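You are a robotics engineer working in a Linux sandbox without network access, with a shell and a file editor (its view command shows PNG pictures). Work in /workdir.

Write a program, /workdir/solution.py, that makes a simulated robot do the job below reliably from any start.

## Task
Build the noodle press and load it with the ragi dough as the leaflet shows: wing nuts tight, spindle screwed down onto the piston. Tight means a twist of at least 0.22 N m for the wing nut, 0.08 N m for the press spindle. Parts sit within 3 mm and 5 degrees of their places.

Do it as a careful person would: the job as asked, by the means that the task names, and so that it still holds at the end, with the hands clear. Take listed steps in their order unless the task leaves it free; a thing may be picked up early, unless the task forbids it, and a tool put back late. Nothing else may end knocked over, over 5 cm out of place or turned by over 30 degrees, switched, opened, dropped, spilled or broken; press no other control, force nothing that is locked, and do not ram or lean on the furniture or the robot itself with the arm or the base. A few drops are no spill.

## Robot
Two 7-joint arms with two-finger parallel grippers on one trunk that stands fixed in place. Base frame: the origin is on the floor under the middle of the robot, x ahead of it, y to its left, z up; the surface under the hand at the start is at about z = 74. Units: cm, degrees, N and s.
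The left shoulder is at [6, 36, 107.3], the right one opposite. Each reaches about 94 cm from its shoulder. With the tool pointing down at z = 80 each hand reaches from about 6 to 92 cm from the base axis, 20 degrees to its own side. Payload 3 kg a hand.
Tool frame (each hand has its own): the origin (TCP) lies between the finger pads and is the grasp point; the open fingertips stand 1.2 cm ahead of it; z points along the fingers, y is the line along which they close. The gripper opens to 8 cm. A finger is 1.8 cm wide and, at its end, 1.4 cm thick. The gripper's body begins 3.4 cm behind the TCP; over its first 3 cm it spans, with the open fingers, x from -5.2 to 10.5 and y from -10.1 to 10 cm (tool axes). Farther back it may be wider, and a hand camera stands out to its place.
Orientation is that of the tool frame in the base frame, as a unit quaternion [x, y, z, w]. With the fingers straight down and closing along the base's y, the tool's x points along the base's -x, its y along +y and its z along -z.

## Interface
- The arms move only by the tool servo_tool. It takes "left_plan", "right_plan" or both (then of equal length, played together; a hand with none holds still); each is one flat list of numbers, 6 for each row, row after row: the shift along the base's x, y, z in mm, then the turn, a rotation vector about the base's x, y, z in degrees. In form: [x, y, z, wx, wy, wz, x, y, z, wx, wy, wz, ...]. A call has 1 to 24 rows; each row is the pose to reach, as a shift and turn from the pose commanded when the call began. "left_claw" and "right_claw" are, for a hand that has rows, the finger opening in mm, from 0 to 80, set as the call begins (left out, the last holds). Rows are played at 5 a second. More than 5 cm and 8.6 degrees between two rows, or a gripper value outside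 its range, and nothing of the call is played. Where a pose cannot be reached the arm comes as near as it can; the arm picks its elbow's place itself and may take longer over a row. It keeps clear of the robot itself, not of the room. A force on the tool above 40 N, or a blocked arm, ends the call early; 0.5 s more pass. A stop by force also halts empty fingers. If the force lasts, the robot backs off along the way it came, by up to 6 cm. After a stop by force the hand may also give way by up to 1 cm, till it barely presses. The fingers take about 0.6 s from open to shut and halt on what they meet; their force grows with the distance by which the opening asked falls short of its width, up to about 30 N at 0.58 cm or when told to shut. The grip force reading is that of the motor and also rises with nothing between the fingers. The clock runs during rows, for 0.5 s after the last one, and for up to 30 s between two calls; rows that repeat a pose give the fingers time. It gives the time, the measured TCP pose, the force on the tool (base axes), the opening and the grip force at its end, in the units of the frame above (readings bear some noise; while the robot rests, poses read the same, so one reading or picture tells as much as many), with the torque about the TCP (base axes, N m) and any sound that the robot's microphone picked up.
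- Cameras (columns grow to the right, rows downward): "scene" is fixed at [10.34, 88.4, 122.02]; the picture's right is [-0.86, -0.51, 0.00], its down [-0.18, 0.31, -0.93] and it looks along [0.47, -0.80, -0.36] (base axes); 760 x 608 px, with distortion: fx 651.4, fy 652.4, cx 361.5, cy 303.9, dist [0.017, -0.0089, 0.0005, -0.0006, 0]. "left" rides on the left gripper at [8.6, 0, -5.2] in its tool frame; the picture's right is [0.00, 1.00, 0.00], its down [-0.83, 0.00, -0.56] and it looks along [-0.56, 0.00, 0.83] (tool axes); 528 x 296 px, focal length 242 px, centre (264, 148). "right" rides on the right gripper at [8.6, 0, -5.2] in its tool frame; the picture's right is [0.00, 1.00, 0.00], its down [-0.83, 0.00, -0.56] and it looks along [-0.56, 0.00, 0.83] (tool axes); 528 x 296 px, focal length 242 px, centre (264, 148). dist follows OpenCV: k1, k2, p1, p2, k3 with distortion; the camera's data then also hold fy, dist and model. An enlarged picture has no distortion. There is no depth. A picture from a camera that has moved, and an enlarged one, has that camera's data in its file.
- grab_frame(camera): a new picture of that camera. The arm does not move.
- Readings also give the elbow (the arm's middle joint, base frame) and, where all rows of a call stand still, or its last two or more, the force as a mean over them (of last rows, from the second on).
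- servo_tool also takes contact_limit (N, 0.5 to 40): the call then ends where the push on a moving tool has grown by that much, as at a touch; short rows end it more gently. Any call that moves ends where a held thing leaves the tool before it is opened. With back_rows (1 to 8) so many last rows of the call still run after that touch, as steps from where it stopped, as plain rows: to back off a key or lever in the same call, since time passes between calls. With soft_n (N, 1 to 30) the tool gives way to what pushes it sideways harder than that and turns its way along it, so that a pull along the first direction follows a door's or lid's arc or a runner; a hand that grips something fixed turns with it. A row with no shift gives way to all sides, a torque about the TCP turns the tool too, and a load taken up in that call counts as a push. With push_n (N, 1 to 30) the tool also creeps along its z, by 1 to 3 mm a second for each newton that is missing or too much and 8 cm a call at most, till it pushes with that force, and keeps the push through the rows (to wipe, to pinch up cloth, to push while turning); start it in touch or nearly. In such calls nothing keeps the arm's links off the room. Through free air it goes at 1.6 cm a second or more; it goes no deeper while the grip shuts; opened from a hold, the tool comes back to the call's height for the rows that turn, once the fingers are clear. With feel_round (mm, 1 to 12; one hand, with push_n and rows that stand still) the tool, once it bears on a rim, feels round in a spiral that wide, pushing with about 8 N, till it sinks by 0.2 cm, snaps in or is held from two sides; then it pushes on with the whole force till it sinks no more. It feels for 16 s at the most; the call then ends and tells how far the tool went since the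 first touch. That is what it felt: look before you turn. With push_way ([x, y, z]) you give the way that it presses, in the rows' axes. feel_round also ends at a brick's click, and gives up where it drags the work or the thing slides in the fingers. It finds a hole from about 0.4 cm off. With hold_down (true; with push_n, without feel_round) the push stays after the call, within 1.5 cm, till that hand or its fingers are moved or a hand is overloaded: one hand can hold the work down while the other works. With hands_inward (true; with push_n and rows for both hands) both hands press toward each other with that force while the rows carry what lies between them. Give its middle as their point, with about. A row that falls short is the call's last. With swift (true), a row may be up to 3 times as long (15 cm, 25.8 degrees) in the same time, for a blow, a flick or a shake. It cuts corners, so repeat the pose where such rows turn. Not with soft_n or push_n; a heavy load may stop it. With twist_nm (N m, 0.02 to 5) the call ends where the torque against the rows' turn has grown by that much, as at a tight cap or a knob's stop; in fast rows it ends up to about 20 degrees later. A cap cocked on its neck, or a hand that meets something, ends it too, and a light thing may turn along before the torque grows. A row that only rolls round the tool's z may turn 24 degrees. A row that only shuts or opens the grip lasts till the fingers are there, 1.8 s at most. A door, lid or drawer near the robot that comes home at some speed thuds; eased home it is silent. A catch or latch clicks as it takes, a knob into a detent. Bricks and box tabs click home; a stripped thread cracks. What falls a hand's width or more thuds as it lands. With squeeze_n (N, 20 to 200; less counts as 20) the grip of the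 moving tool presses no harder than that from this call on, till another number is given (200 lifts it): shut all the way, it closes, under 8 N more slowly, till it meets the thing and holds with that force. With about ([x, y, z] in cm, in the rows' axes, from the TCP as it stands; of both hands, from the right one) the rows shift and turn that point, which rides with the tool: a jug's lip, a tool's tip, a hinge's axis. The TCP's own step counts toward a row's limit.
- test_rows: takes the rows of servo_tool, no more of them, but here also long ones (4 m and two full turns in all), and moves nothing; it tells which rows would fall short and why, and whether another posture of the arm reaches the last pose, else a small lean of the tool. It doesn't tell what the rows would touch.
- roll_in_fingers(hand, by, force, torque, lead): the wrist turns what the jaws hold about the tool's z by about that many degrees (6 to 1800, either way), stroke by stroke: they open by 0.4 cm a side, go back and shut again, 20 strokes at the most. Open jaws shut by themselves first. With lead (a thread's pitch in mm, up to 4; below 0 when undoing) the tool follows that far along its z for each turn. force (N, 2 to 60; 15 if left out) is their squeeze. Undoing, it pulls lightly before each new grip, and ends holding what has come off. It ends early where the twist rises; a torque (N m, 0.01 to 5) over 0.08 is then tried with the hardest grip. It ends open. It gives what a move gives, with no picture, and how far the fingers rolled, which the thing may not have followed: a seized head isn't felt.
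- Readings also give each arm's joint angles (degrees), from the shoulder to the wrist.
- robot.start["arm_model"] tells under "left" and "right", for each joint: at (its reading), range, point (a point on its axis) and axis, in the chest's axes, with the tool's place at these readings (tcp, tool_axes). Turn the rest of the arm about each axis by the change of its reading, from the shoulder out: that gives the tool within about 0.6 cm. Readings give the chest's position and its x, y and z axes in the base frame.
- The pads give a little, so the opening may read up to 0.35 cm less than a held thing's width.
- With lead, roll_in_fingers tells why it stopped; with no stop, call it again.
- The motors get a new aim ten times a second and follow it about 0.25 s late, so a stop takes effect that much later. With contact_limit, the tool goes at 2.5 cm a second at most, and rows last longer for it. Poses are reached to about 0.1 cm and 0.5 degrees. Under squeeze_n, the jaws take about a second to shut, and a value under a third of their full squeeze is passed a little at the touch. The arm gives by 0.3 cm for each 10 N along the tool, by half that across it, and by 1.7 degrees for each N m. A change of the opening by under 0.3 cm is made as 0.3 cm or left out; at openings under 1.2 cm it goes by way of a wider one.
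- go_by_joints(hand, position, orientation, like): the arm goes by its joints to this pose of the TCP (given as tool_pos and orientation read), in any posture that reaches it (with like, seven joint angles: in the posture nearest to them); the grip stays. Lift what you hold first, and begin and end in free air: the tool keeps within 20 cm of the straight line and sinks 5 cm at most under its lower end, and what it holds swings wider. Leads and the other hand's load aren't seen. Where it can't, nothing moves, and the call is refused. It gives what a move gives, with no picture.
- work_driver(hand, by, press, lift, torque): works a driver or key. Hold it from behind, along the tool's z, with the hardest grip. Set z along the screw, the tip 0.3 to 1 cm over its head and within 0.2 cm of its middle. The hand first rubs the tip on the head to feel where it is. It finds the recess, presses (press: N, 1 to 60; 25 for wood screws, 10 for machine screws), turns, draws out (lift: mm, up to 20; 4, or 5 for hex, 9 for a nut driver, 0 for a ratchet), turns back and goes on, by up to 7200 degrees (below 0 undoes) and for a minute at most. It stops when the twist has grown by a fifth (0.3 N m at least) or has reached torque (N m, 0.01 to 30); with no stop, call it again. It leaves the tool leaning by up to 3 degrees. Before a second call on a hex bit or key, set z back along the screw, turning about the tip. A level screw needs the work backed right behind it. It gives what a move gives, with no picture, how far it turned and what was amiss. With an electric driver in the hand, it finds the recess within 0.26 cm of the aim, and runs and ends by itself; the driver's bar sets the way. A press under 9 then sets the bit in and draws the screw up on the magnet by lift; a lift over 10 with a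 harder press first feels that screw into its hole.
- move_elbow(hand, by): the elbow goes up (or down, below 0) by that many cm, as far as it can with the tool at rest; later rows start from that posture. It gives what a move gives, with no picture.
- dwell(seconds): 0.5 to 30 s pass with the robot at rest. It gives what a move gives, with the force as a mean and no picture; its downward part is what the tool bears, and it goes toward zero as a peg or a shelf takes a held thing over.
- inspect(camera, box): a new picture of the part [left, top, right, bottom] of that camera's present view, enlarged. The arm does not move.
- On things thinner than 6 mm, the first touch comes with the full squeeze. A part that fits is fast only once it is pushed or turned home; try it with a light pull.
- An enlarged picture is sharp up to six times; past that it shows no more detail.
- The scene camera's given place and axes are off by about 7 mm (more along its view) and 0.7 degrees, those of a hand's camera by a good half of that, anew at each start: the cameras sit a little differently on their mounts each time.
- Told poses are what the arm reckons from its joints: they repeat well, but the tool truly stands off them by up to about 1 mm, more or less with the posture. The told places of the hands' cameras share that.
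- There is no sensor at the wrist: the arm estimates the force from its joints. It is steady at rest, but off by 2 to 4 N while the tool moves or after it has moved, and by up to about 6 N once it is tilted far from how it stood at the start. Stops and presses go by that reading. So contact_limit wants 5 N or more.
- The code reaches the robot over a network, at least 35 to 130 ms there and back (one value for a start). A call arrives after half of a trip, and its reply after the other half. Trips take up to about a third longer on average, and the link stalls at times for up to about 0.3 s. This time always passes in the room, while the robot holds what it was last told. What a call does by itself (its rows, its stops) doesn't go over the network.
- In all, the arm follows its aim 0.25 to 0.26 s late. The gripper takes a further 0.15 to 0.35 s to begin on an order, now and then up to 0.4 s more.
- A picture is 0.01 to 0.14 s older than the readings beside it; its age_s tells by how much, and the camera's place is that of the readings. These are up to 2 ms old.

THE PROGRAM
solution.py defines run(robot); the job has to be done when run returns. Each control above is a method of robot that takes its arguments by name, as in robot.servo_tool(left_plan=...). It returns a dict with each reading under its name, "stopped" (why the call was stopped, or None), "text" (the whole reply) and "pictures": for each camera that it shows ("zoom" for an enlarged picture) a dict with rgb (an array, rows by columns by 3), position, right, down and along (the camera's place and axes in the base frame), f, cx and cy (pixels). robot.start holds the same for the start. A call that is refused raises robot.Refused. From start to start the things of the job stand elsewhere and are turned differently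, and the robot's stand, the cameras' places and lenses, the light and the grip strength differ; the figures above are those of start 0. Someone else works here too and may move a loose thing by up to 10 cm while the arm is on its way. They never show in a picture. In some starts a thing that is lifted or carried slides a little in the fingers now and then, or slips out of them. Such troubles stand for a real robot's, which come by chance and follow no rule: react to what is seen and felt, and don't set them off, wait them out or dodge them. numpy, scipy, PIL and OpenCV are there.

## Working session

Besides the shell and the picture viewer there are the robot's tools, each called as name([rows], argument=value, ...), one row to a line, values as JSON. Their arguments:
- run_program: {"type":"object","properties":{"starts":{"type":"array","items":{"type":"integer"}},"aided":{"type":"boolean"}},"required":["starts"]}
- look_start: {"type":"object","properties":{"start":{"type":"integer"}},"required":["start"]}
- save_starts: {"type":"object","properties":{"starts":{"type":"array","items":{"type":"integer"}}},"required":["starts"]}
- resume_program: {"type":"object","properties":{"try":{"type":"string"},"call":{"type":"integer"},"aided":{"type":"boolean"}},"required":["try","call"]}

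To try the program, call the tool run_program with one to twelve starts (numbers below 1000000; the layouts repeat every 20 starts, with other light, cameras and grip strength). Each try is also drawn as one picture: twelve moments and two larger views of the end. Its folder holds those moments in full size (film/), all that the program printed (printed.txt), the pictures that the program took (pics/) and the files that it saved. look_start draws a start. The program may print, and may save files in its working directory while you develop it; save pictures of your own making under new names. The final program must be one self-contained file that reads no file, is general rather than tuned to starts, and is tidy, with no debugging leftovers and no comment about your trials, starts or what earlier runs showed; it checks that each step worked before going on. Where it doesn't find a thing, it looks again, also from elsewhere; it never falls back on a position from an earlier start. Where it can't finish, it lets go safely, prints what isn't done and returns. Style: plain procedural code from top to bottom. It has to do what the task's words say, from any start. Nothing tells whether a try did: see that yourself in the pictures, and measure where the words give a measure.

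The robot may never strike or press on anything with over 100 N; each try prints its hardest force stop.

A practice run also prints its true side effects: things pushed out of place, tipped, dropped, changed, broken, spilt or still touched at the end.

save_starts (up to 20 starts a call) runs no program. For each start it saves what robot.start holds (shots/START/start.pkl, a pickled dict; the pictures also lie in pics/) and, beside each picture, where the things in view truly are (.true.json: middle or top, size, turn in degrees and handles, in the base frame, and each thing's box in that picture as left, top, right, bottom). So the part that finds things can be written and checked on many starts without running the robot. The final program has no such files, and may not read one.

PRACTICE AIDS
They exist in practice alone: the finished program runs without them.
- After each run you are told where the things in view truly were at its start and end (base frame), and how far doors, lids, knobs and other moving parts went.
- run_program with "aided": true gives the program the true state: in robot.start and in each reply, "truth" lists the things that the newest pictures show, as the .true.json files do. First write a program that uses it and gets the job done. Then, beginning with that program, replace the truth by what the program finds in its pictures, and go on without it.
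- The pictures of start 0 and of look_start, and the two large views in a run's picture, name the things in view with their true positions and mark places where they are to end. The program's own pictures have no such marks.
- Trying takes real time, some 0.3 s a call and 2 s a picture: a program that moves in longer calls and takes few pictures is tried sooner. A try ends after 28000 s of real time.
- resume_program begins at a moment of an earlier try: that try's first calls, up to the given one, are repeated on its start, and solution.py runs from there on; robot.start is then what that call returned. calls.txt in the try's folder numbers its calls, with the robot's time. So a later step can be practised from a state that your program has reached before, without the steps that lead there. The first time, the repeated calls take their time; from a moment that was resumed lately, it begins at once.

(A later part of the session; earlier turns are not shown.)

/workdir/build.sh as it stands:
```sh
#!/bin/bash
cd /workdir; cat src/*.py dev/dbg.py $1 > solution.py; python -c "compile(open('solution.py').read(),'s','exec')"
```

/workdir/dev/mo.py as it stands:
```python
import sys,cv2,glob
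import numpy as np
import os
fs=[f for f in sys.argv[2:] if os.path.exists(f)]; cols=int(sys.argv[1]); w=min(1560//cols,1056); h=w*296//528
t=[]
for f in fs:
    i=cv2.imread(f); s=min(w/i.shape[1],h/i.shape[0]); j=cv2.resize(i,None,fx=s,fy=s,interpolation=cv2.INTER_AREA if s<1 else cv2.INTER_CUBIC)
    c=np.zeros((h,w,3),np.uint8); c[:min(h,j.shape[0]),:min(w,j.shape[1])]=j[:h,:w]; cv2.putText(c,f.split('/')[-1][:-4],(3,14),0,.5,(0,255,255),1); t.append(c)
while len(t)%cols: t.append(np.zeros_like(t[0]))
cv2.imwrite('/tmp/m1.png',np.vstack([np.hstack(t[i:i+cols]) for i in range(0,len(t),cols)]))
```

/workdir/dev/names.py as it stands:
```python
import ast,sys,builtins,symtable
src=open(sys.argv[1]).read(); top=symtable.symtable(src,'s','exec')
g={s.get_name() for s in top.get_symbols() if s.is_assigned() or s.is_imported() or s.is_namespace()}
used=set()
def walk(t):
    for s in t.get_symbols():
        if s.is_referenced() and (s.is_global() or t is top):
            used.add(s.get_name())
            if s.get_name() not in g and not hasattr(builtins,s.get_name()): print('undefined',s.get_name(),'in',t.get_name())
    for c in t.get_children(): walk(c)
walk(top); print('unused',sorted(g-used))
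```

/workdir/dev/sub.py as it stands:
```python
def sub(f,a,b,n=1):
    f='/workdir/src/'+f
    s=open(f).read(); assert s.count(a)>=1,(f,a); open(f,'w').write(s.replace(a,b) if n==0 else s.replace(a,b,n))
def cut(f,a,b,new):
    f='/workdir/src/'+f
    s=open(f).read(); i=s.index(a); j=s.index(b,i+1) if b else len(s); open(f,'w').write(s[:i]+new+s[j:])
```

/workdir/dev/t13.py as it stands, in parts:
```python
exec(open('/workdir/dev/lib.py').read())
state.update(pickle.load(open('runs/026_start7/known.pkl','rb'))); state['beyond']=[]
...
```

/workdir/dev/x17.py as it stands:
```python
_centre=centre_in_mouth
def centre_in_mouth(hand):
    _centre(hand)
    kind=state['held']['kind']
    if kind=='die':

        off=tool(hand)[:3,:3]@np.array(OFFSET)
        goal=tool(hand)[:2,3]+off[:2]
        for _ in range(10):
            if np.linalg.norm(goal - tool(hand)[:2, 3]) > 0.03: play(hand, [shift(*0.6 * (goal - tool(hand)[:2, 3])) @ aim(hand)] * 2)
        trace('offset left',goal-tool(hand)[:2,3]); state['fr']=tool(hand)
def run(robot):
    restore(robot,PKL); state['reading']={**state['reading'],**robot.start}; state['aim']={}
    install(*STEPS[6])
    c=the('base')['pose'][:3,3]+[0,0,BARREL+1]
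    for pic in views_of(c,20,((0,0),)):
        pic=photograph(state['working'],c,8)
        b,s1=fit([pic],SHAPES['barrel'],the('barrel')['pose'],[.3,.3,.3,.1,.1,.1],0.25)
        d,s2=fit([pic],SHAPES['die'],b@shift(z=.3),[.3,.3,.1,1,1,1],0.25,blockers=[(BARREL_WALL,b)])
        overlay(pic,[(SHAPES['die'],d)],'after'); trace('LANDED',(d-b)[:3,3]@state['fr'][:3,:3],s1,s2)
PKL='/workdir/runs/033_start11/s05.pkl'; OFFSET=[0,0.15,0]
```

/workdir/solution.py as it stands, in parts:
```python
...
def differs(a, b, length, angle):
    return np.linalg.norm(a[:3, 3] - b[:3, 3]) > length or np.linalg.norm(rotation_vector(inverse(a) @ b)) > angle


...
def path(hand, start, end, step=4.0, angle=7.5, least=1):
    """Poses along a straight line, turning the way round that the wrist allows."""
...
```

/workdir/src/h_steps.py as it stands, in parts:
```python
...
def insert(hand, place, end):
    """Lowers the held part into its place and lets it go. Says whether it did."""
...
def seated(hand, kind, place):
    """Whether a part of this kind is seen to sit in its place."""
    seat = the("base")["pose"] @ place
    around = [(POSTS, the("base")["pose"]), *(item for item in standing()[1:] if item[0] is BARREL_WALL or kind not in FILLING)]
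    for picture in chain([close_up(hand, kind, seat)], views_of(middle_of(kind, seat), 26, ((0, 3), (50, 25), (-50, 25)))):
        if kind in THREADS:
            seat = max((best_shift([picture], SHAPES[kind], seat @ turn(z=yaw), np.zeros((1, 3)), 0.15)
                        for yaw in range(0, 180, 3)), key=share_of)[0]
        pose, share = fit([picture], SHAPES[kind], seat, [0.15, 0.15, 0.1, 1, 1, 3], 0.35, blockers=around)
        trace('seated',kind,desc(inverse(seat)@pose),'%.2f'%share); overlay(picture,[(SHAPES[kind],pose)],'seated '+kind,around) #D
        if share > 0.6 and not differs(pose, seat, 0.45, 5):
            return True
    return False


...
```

```bash
cd /workdir && cat src/d_find.py; ls runs/038_start11 | head -40; tail -30 runs/038_start11/trace.txt | cut -c1-200
```

```text
# ---------------------------------------------------------------- finding things on the table

def lying(radius, length):
    return shift(z=radius) @ turn(y=90) @ shift(z=-length / 2)


# The ways in which each thing can rest: its pose over a point of the table, the height of its
# plainest edges, and the turn after which it looks the same again (0 if it is round).
RESTS = {
    "leaflet": [(np.eye(4), 0.3, 360)],
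    "base": [(np.eye(4), 1.4, 120)],
    "cradle": [(shift(z=1.4), 2.2, 120), (np.eye(4), PLATE, 120)],
    "head plate": [(np.eye(4), PLATE, 120)],
    "dish": [(np.eye(4), 2.37, 0)],
    "spindle": [(shift(z=SOCKET), SPINDLE_BAR + SOCKET, 180), (turn(y=-2) @ lying(0.85, 8.4) @ turn(z=90), 0.9, 360)],
    "barrel": [(np.eye(4), 6.0, 0), (shift(z=3.0) @ turn(y=96) @ shift(z=-3), 3.0, 360)],
    "dough": [(shift(z=0.4), 3.3, 0), (np.eye(4), 2.9, 0), (lying(1.92, 3.1), 1.92, 180)],
    "piston": [(np.eye(4), 0.9, 0), (shift(z=1.92) @ turn(y=125) @ shift(z=-0.92), 1.9, 360)],
    "die": [(np.eye(4), 1.2, 0)],
    "leg": [(np.eye(4), LEG, 0), (lying(1.15, LEG), 1.15, 180)],
    "sleeve": [(np.eye(4), SLEEVE, 0), (lying(0.9, SLEEVE), 0.9, 180)],
    "wing nut": [(lying(0.86, 2.2) @ turn(z=90), 1.0, 360), (np.eye(4), 1.3, 180)],
}
WORK_AREA = (15, 100, -55, 85)
COUNTS = {"leg": 3, "sleeve": 3, "wing nut": 3}
HOLDERS = {"cradle": "pad", "dough": "saucer", "spindle": "block"}
COLOURS = {"leaflet": "pale", "base": "green", "cradle": "brass", "head plate": "brass", "dish": "steel",
           "spindle": "brown", "barrel": "brass", "dough": "brown", "piston": "brass", "die": "steel",
           "leg": "black", "sleeve": "steel", "wing nut": "steel"}


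def colour_of(picture, form, pose):
    """Warmth, greenness and lightness just inside a shape's edges, against the picture as a whole."""
    edges = outline_of(form, apply(inverse(pose), camera(picture)[:3, 3]))
    edges = edges[(edges[:, 6:9] != edges[:, 9:12]).any(1)]
    pixels = project(picture, apply(pose, edges[:, :3] - 0.12 * (edges[:, 6:9] + edges[:, 9:12])))[0]
    pixels = pixels[in_frame(picture, pixels)]
    if len(pixels) < 5:
        return np.zeros(3)
    inside = sample(picture["smooth"], pixels[None])[0]
    around = picture["smooth"][::8, ::8].reshape(-1, 3)
    around = around[np.ptp(around, axis=1) <= max(0.5, np.percentile(np.ptp(around, axis=1), 10))]
    mix = np.array([[1, 0, -1], [-1, 1, 0], [1, 1, 1]]).T / [1 + TINT, 1 + TINT, 3]
    return np.median(inside @ mix, axis=0) - np.median(around @ mix, axis=0)


def has_colour(picture, kind, pose):
    warm, green, light = colour_of(picture, SHAPES[kind], pose)
    return {"green": green > 0.06, "brass": warm > 0.5, "brown": 0.15 < warm < 0.8 and green < -0.08,
            "black": light < -0.25 and abs(warm) < 0.3, "pale": light > 0.1 and warm < 0.5,
            "steel": warm < 0.4 and abs(green) < 0.15 and light > -0.3}[COLOURS[kind]]


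def edge_map(picture, height, area, cell):
    """The edge directions of a picture laid onto a level plane, as doubled angles."""
    xs, ys = np.arange(area[0], area[1], cell), np.arange(area[2], area[3], cell)
    pixels = project(picture, np.stack(np.broadcast_arrays(xs[:, None], ys[None], height), -1))[0]
    flat = cv2.GaussianBlur(sample(picture["smooth"], pixels), (0, 0), 0.8)
    dx, dy = cv2.Sobel(flat, -1, 0, 1) / 8, cv2.Sobel(flat, -1, 1, 0) / 8
    cosine, sine = (dx * dx - dy * dy).sum(2), 2 * (dx * dy).sum(2)
    power = np.hypot(cosine, sine) + 1e-9
    scale = in_frame(picture, pixels) / (power + 0.03 * np.sqrt(power))
    return (cosine * scale).astype(np.float32), (sine * scale).astype(np.float32)


def stencil(form, pose, level, cell):
    """The doubled angles of a shape's edges near one height, as seen from straight above."""
    edges = outline_of(form, apply(inverse(pose), [0, 0, 200.0]))
    points, directions = apply(pose, edges[:, :3]), edges[:, 3:6] @ pose[:3, :3].T
    keep = (np.abs(points[:, 2] - level) < 0.95) & (np.abs(directions[:, 2]) < 0.7)
    cells = np.round(points[keep, :2] / cell).astype(int)
    angles = 2 * np.arctan2(directions[keep, 0], -directions[keep, 1])
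    half = np.abs(cells).max()
    layers = np.zeros((2, 2 * half + 1, 2 * half + 1), np.float32)
    for layer, values in zip(layers, (np.cos(angles), np.sin(angles))):
        np.add.at(layer, tuple((cells + half).T), values / len(cells))
    return layers


def covered_area(picture, height, limits):
    eye = camera(picture)
    size = np.array(picture["rgb"].shape[1::-1])
    rays = np.c_[(np.array([[0, 0], [0, 1], [1, 0], [1, 1]]) * size - picture["centre"]) / picture["f"], np.ones(4)]
    rays = rays @ eye[:3, :3].T
    corners = eye[:3, 3] + rays * ((height - eye[2, 3]) / np.minimum(rays[:, 2], -0.2))[:, None]
    low, high = np.maximum(corners.min(0)[:2], limits[::2]), np.minimum(corners.max(0)[:2], limits[1::2])
    return low[0], high[0], low[1], high[1]


def candidates(picture, kind, rest, limits):
    """Poses at which a thing's plainest edges would explain edges of the picture, with their scores."""
    resting, level, period = rest
    form = SHAPES[kind]
    cell = 0.12 if form["radius"] < 4.5 else 0.2 if form["radius"] < 20 else 0.35
    area = covered_area(picture, state["table"] + level, limits)
    if min(area[1] - area[0], area[3] - area[2]) < 2:
        return []
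    maps = edge_map(picture, state["table"] + level, area, cell)
    yaws = np.arange(0, period, 100 * cell / form["radius"] * 1.8) if period and kind != "base" else [0.0]
    if kind == "leaflet":
        yaws = np.arange(-30, 30.1, 1.5)
    best, best_yaw = np.full(maps[0].shape, -1.0), np.zeros(maps[0].shape)
    for yaw in yaws:
        layers = stencil(form, turn(z=yaw) @ resting, level, cell)
        score = sum(cv2.filter2D(a, -1, b, borderType=cv2.BORDER_CONSTANT) for a, b in zip(maps, layers))
        best_yaw[score > best] = yaw
        best = np.maximum(best, score)
    window = np.ones((2 * int(1.0 / cell) + 1,) * 2, np.uint8)
    peaks = np.argwhere((best >= cv2.dilate(best, window)) & (best > 0.18))
    found = []
    for i, j in sorted(peaks, key=lambda peak: -best[tuple(peak)])[:12]:
        pose = shift(area[0] + i * cell, area[2] + j * cell, state["table"]) @ turn(z=best_yaw[i, j]) @ resting
        if has_colour(picture, kind, pose):
            found.append((float(best[i, j]), pose))
    return found


def showing(pictures, kind, pose):
    """The pictures in which a thing at this pose would show."""
    if kind == "leaflet":
        return [p for p in pictures if len(visible_edges(p, SHAPES[kind], pose)[0]) > 15]
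    return [p for p in pictures if in_frame(p, project(p, middle_of(kind, pose))[0])]


def the(kind):
    return next(thing for thing in state["things"] if thing["kind"] == kind)


def others_than(thing):
    return [other for other in state["things"] if other is not thing]


def apart_from(thing):
    """The other things, leaving out the holder on which this one stands."""
    return [other for other in others_than(thing) if other["kind"] != HOLDERS.get(thing["kind"])
            or distance(other["pose"], thing["pose"]) > 1.5 or lean(thing["pose"]) > 10]


def solids_of(things):
    return [(SHAPES[thing["kind"]], thing["pose"]) for thing in things]


def refined(pictures, kind, pose, others, reach=0.5):
    """Fits a thing that rests on the table. Gives its pose and the share of its edges that were matched."""
    form, blockers = SHAPES[kind], solids_of(others)
    if kind == "leaflet":
        return fit(pictures, form, pose, [2, 2, 0.05, 0.05, 0.5, 5], 2 * reach, pose, blockers)
    frame = shift(*apply(pose, form["middle"])) @ turn(z=heading(pose[:3, 2]))
    if kind == "wing nut" and lean(pose) > 45:
        return fit(pictures, form, pose, [1, 1, 0.1, 8, 1, 15], reach, frame, blockers)
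    if kind == "spindle" and lean(pose) < 45:
        blockers.append((SHAPES["block"], shift(z=-SOCKET) @ pose))
    rise = 0.3 if kind in ("dough", "spindle") else 0.1
    return fit(pictures, form, pose, [1, 1, rise, 0.2, 0.2, 15], reach, frame, blockers)


def overlaps(kind, pose, others):
    """Whether a thing at this pose would stand in the place of another one."""
    points = apply(pose, np.vstack([SHAPES[kind]["edges"][::5, :3], SHAPES[kind]["middle"]]))
    for form, other in solids_of(others):
        local = apply(inverse(other), points)
        if form is SHAPES[kind] and np.linalg.norm(local[-1] - form["middle"]) < 1.2:
            return True
        if np.linalg.norm(local - form["middle"], axis=1).min() < form["radius"]:
            if min(gap_to(solid, local).min() for solid in form["solids"]) < -0.25:
                return True
    return False


def distinct(kind, results):
    kept = []
    for share, pose in sorted(results, key=first, reverse=True):
        if not overlaps(kind, pose, [{"kind": kind, "pose": other} for _, other in kept]):
            kept.append((share, pose))
    return kept


def find(pictures, kind, others, limits=WORK_AREA, rests=None):
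    """Everything in the pictures that could be of this kind, as (share of matched edges, pose), the best first."""
    seen = sorted(((score, number, pose) for number, rest in enumerate(rests or RESTS[kind]) for picture in pictures
                   for score, pose in candidates(picture, kind, rest, limits)), key=first, reverse=True)
    tried, results = [], []
    for _, number, pose in seen:
        if len(tried) >= 6 + 4 * COUNTS.get(kind, 1):
            break
        if any(number == n and distance(pose, p) < 1.0 for n, p in tried) or overlaps(kind, pose, others):
            continue
        views = showing(pictures, kind, pose)
        middle = apply(pose, [SHAPES[kind]["middle"]])
        if all(any(hidden(form, other, camera(p)[:3, 3], middle, 0)[0] for form, other in solids_of(others)) for p in views):
            continue
        tried.append((number, pose))
        if kind == "leaflet":
            pose = best_shift(views, SHAPES[kind], pose, np.arange(-30, 30, 0.4)[:, None] * pose[:3, 1], 0.6)[0]
        pose, share = refined(showing(pictures, kind, pose), kind, pose, others)
        if not overlaps(kind, pose, others):
            results.append((share, pose))
    return distinct(kind, results)


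def find_leaning(pictures, kind, others, limits):
    """Like find, for a part that may lean on something or lie on the press."""
    form, (x, y), results = SHAPES[kind], the("base")["pose"][:2, 3], []
    tilts = [np.eye(4), *(turn(z=a) @ turn(y=b) @ turn(z=-a) for a in range(0, 360, 45) for b in (11, 26))]
    press = max(limits[0], x - 10), min(limits[1], x + 10), max(limits[2], y - 10), min(limits[3], y + 10)
    for height, area in ((1.0, limits), (CRADLE + 2, press), (HEAD + 0.5, press)):
        seen = [(score, picture, level + height, pose) for resting, level, period in RESTS[kind] for picture in pictures
                for score, pose in candidates(picture, kind, (shift(z=height) @ resting, level + height, period), area)]
        for _, picture, level, pose in sorted(seen, key=first, reverse=True)[:10]:
            pivot = shift(*middle_of(kind, pose)[:2], state["table"] + level)
            ray = pivot[:3, 3] - camera(picture)[:3, 3]
            shifts = np.arange(-2.5, 2.6, 0.2)[:, None] * ray / ray[2]
            pose = max((best_shift(pictures, form, pivot @ tilt @ inverse(pivot) @ pose, shifts, 0.2) for tilt in tilts), key=share_of)[0]
            pose, share = fit(pictures, form, pose, [1, 1, 1, 12, 12, 12], 0.6, shift(*middle_of(kind, pose)), solids_of(others))
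            points = apply(pose, CLOUDS[kind])
            printed = np.median(gap_to(SHAPES["leaflet"]["solids"][0], apply(inverse(the("leaflet")["pose"]), points))) < 2.5
            if not printed and not overlaps(kind, pose, others) and points[:, 2].min() > state["table"] - 0.3:
                results.append((share, pose))
    return distinct(kind, results)


calls.txt
film
film.png
o0257_sight_die.jpg
o0259_sight_die.jpg
o0262_held_die.jpg
o0264_held_die.jpg
o0268_held_die.jpg
o0270_press.jpg
o0274_centre.jpg
o0297_seated_die.jpg
o0301_after.jpg
pics
printed.txt
solution.py
trace.txt
[257 363] sight die  -0.28   0.24   0.10 rv [-0.03 -0.02  0.6 ] 0.95
[259 366] sight die  -0.04   0.07   0.16 rv [-0.05 -0.02  0.37] 0.97
[261 370] gripped p [60.04 -6.45 75.48] rv [ -0.12   0.   -43.79] F [0.6, 0.2, 0.2] Tz 0.1 gap 4.59 24.2
[262 370] held die   0.01  -0.00  -0.05 rv [-0.96 -0.67  0.02] 0.90 gap 4.59 TRUE err [ 0.17  0.05 -0.07] in tool [0.06 0.01 0.88] tilt 0/1.2
[264 371] held die   0.01   0.00   0.00 rv [ 1.02 -0.41  0.19] 0.94 gap 4.59 TRUE err [ 0.19  0.11 -0.03] in tool [0.1  0.06 0.92] tilt 0/1.1
[268 379] held die   0.01  -0.00   0.02 rv [-0.19 -0.04  0.08] 0.91 gap 4.59 TRUE err [ 0.18  0.08 -0.12] in tool [0.1  0.03 0.84] tilt 1/0.2
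[270 379] press  -0.01  -0.01  -0.02 rv [-0.02  0.02 -0.21] 0.86
[271 380] err [-0.07  0.01  0.4 ] [-0.02 -0.17 -0.17]
[273 383] down 0.07 p [62.8  25.03 88.31] rv [ -0.23   0.92 -15.06] F [1.5, -2.1, 2.2] Tz 0.18 gap 4.59 24.2
[274 383] centre die part [-0.18  0.03  0.13] barrel [-0.02  0.02  0.04] 0.87 offset [ 0.19 -0.02]
[275 384]    left [ 0.1  -0.02]
[276 385]    left [ 0.03 -0.05]
[277 386]    left [ 0.04 -0.03]
[278 387]    left [ 0.04 -0.03]
[279 388]    left [-0.01  0.09]
[280 388]    left [-0.06 -0.05]
[281 390]    left [ 0.05 -0.01]
[282 390]    left [ 0.05 -0.02]
[283 391]    left [-0.04  0.02]
[284 392]    left [-0.04  0.02]
[294 402] offset left [-0.   -0.07]
[297 405] seated die  -0.07   0.11  -0.01 rv [0.09 0.04 0.06] 0.64
[301 409] LANDED [-0.   -0.02 -0.3 ] 0.6238095238095238 0.7582417582417582
```

resume_program(try="033_start11", call=250, aided=true)

```text
start 11: the program ran to its end; ended at 401 s after 43 calls; force stops 0; side effects: none; picture: runs/039_start11/film.png
truly, at the start (base frame, cm): press base middle [63.0, 25.0, 82.0], turned -90.0 degrees; steel noodle dish middle [44.9, 20.7, 75.2], turned 39.0 degrees; barrel cradle middle [72.2, 43.9, 75.8], turned -99.0 degrees; head plate middle [74.3, 61.3, 75.0], turned 4.0 degrees; press barrel middle [62.9, -18.5, 77.0], turned -113.0 degrees; noodle die middle [60.0, -6.4, 74.6], turned 125.0 degrees; ragi dough middle [49.1, 4.3, 75.9], turned -96.0 degrees; brass piston middle [52.1, -4.8, 75.6], turned -78.0 degrees; black press leg middle [76.2, 21.2, 76.7], turned 104.0 degrees; steel press sleeve middle [47.2, -11.3, 77.1], turned -72.0 degrees; black press leg middle [64.8, 11.5, 76.7], turned -20.0 degrees; steel press sleeve middle [84.0, 1.1,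 77.1], turned 145.0 degrees; black press leg middle [78.0, 14.8, 76.7], turned -84.0 degrees; steel press sleeve middle [73.5, -5.0, 77.1], turned -53.0 degrees; wing nut middle [81.3, 26.6, 74.9], turned -137.0 degrees; wing nut middle [70.2, 6.3, 74.9], turned -129.0 degrees
truly, at the end (base frame, cm): press base middle [63.0, 25.0, 82.0], turned -90.0 degrees; steel noodle dish middle [62.9, 25.0, 77.0], turned -19.0 degrees; barrel cradle middle [64.6, 25.0, 81.7], turned -90.0 degrees; head plate middle [74.3, 61.3, 75.0], turned 4.0 degrees; press barrel middle [63.0, 25.0, 83.9], turned -24.0 degrees; noodle die middle [62.9, 25.0, 81.8], turned 154.0 degrees; ragi dough middle [49.1, 4.3, 75.9], turned -96.0 degrees; brass piston middle [52.1, -4.8, 75.6], turned -78.0 degrees; black press leg middle [59.6, 19.1, 78.5], turned 93.0 degrees; steel press sleeve middle [47.2, -11.3, 77.1], turned -72.0 degrees; black press leg middle [69.8, 25.0, 78.5], turned -14.0 degrees; steel press sleeve middle [84.0, 1.1, 77.1], turned 145.0 degrees; black press leg middle [59.6, 30.9, 78.5], turned -54.0 degrees; steel press sleeve middle [73.5, -5.0, 77.1], turned -53.0 degrees; wing nut middle [81.3, 26.6, 74.9], turned -137.0 degrees; wing nut middle [70.2, 6.3, 74.9], turned -129.0 degrees
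```

```bash
cd /workdir && grep -v "   left" runs/039_start11/trace.txt | tail -8 | cut -c1-200; sed -i 's/OFFSET=\[0,0.15,0\]/OFFSET=[-0.15,0,0]/' dev/x17.py && ./build.sh dev/x17.py; python dev/mo.py 2 runs/039_start11/o0274_centre.jpg runs/038_start11/o0274_centre.jpg runs/039_start11/o*_after.jpg runs/038_start11/o*_after.jpg
```

```text
[268 379] held die   0.02   0.01  -0.00 rv [-0.2  -0.23  0.1 ] 0.90 gap 4.59 TRUE err [ 0.13  0.03 -0.01] in tool [0.16 0.   0.91] tilt 1/0.3
[270 379] press  -0.01   0.01   0.00 rv [-0.01  0.   -0.02] 0.85
[271 381] err [-0.01 -0.07  0.37] [ 0.03 -0.26 -0.17]
[273 383] down -0.03 p [62.98 24.93 88.21] rv [  0.23   0.8  -15.06] F [1.2, -1.5, 0.7] Tz 0.14 gap 4.59 23.7
[274 383] centre die part [-0.12 -0.02  0.06] barrel [ 0.01 -0.03  0.03] 0.88 offset [0.08 0.05]
[286 395] offset left [-0.    0.02]
[289 398] seated die   0.01  -0.02  -0.05 rv [-0.01 -0.18  0.05] 0.92
[293 401] LANDED [ 0.05  0.   -0.29] 0.6857142857142857 0.9505494505494505
```

View /tmp/m1.png

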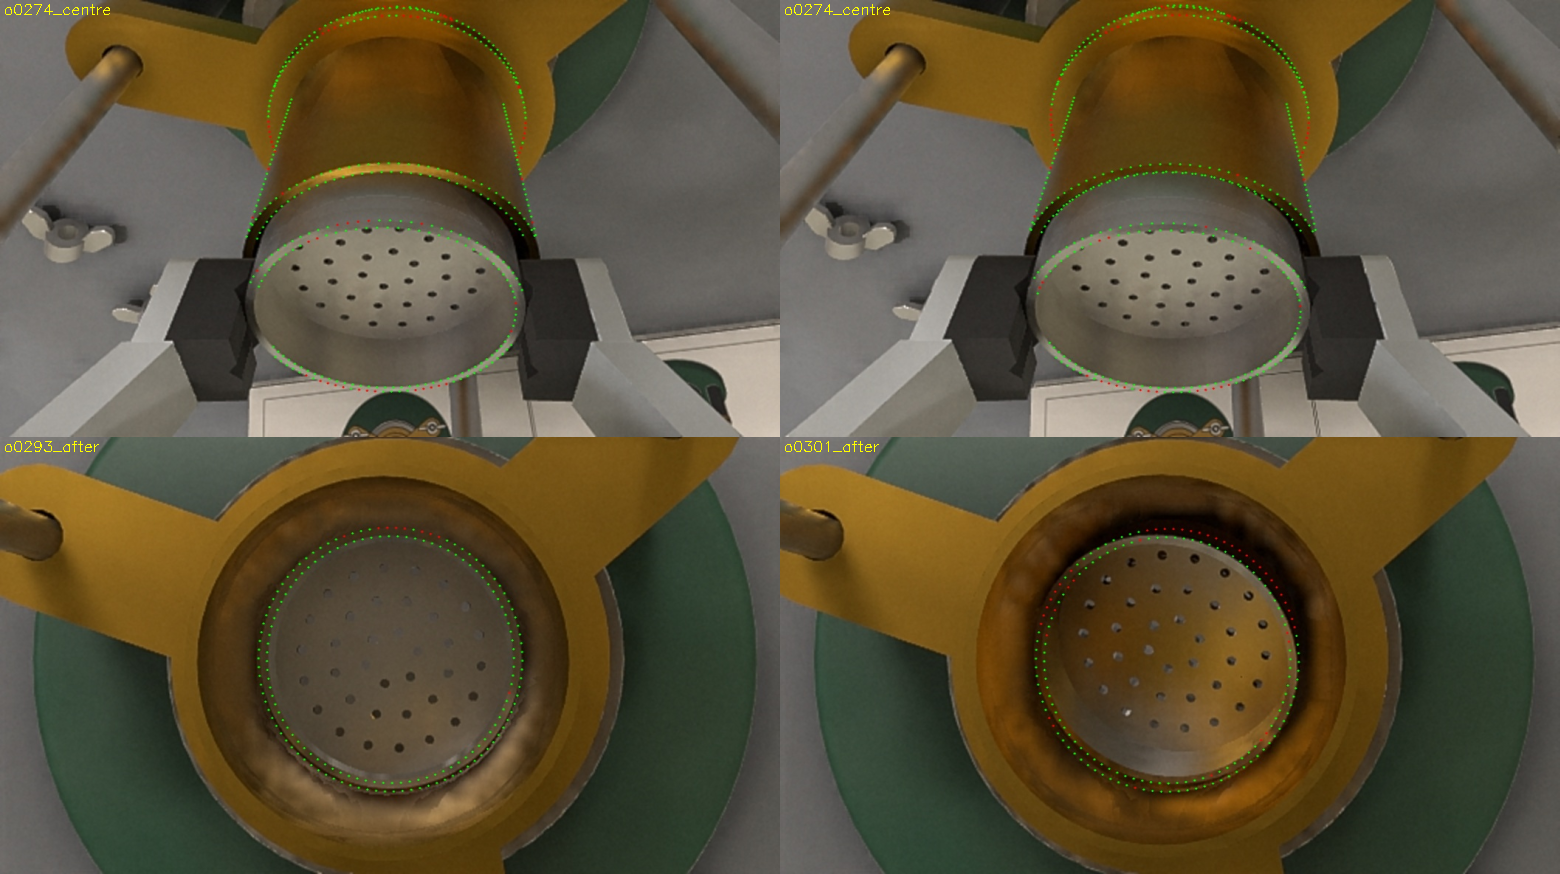

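resume_program(try="033_start11", call=250, aided=true)

```text
start 11: the program ran to its end; ended at 400 s after 43 calls; force stops 0; side effects: none; picture: runs/040_start11/film.png
truly, at the start (base frame, cm): press base middle [63.0, 25.0, 82.0], turned -90.0 degrees; steel noodle dish middle [44.9, 20.7, 75.2], turned 39.0 degrees; barrel cradle middle [72.2, 43.9, 75.8], turned -99.0 degrees; head plate middle [74.3, 61.3, 75.0], turned 4.0 degrees; press barrel middle [62.9, -18.5, 77.0], turned -113.0 degrees; noodle die middle [60.0, -6.4, 74.6], turned 125.0 degrees; ragi dough middle [49.1, 4.3, 75.9], turned -96.0 degrees; brass piston middle [52.1, -4.8, 75.6], turned -78.0 degrees; black press leg middle [76.2, 21.2, 76.7], turned 104.0 degrees; steel press sleeve middle [47.2, -11.3, 77.1], turned -72.0 degrees; black press leg middle [64.8, 11.5, 76.7], turned -20.0 degrees; steel press sleeve middle [84.0, 1.1, 77.1], turned 145.0 degrees; black press leg middle [78.0, 14.8, 76.7], turned -84.0 degrees; steel press sleeve middle [73.5, -5.0, 77.1], turned -53.0 degrees; wing nut middle [81.3, 26.6, 74.9], turned -137.0 degrees; wing nut middle [70.2, 6.3, 74.9], turned -129.0 degrees
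truly, at the end (base frame, cm): press base middle [63.0, 25.0, 82.0], turned -90.0 degrees; steel noodle dish middle [62.9, 25.0, 77.0], turned -19.0 degrees; barrel cradle middle [64.6, 25.0, 81.7], turned -90.0 degrees; head plate middle [74.3, 61.3, 75.0], turned 4.0 degrees; press barrel middle [63.0, 25.0, 83.9], turned -24.0 degrees; noodle die middle [63.1, 25.0, 81.8], turned 153.0 degrees; ragi dough middle [49.1, 4.3, 75.9], turned -96.0 degrees; brass piston middle [52.1, -4.8, 75.6], turned -78.0 degrees; black press leg middle [59.6, 19.1, 78.5], turned 93.0 degrees; steel press sleeve middle [47.2, -11.3, 77.1], turned -72.0 degrees; black press leg middle [69.8, 25.0, 78.5], turned -14.0 degrees; steel press sleeve middle [84.0, 1.1, 77.1], turned 145.0 degrees; black press leg middle [59.6, 30.9, 78.5], turned -54.0 degrees; steel press sleeve middle [73.5, -5.0, 77.1], turned -53.0 degrees; wing nut middle [81.3, 26.6, 74.9], turned -137.0 degrees; wing nut middle [70.2, 6.3, 74.9], turned -129.0 degrees
```

```bash
cd /workdir && for r in 037 038 039 040; do echo $r; grep  "centre\|offset left\|seated\|LANDED\|down" runs/${r}_start11/trace.txt | cut -c1-200; done
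```

```text
037
[273 382] down 0.01 p [62.97 25.06 88.25] rv [  0.23   0.8  -14.59] F [1.4, 0.0, -0.1] Tz 0.18 gap 4.59 24.2
[274 382] centre die part [-0.13  0.02  0.07] barrel [-0.02  0.    0.03] 0.91 offset [ 0.04 -0.06]
[279 386] centre die part [-0.13  0.01  0.08] barrel [ 0.   -0.01  0.03] 0.89 offset [-0.04 -0.09]
[283 391] offset left [0. 0.]
[286 394] seated die  -0.03  -0.02  -0.06 rv [ 0.02 -0.15 -0.14] 0.93
[290 398] LANDED [ 0.05 -0.02 -0.36] 0.7238095238095238 0.9230769230769231
038
[273 383] down 0.07 p [62.8  25.03 88.31] rv [ -0.23   0.92 -15.06] F [1.5, -2.1, 2.2] Tz 0.18 gap 4.59 24.2
[274 383] centre die part [-0.18  0.03  0.13] barrel [-0.02  0.02  0.04] 0.87 offset [ 0.19 -0.02]
[294 402] offset left [-0.   -0.07]
[297 405] seated die  -0.07   0.11  -0.01 rv [0.09 0.04 0.06] 0.64
[301 409] LANDED [-0.   -0.02 -0.3 ] 0.6238095238095238 0.7582417582417582
039
[273 383] down -0.03 p [62.98 24.93 88.21] rv [  0.23   0.8  -15.06] F [1.2, -1.5, 0.7] Tz 0.14 gap 4.59 23.7
[274 383] centre die part [-0.12 -0.02  0.06] barrel [ 0.01 -0.03  0.03] 0.88 offset [0.08 0.05]
[286 395] offset left [-0.    0.02]
[289 398] seated die   0.01  -0.02  -0.05 rv [-0.01 -0.18  0.05] 0.92
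[293 401] LANDED [ 0.05  0.   -0.29] 0.6857142857142857 0.9505494505494505
040
[273 382] down 0.04 p [62.95 25.12 88.28] rv [  0.     0.92 -14.93] F [1.6, -0.1, -0.5] Tz 0.19 gap 4.59 23.4
[274 382] centre die part [-0.12 -0.    0.08] barrel [ 0.01 -0.01  0.03] 0.87 offset [ 0.06 -0.12]
[286 393] offset left [-0.02 -0.02]
[289 396] seated die   0.09  -0.03  -0.05 rv [-0.09 -0.19 -0.5 ] 0.93
[293 400] LANDED [-0.03  0.02 -0.19] 0.7047619047619048 0.9615384615384616
```

```bash
cd /workdir && python - <<'E'
import sys; sys.path.insert(0,'/workdir/dev')
from sub import *
sub('h_steps.py','if share > 0.6 and not differs(pose, seat, 0.45, 5):','if share > (0.8 if kind == "die" else 0.55) and not differs(pose, seat, 0.45, 5):')
E
./build.sh dev/x0.py; python dev/names.py solution.py
```

```text
unused ['WING', '_log', 'filled', 'restore', 'run', 'sys', 'time']
```

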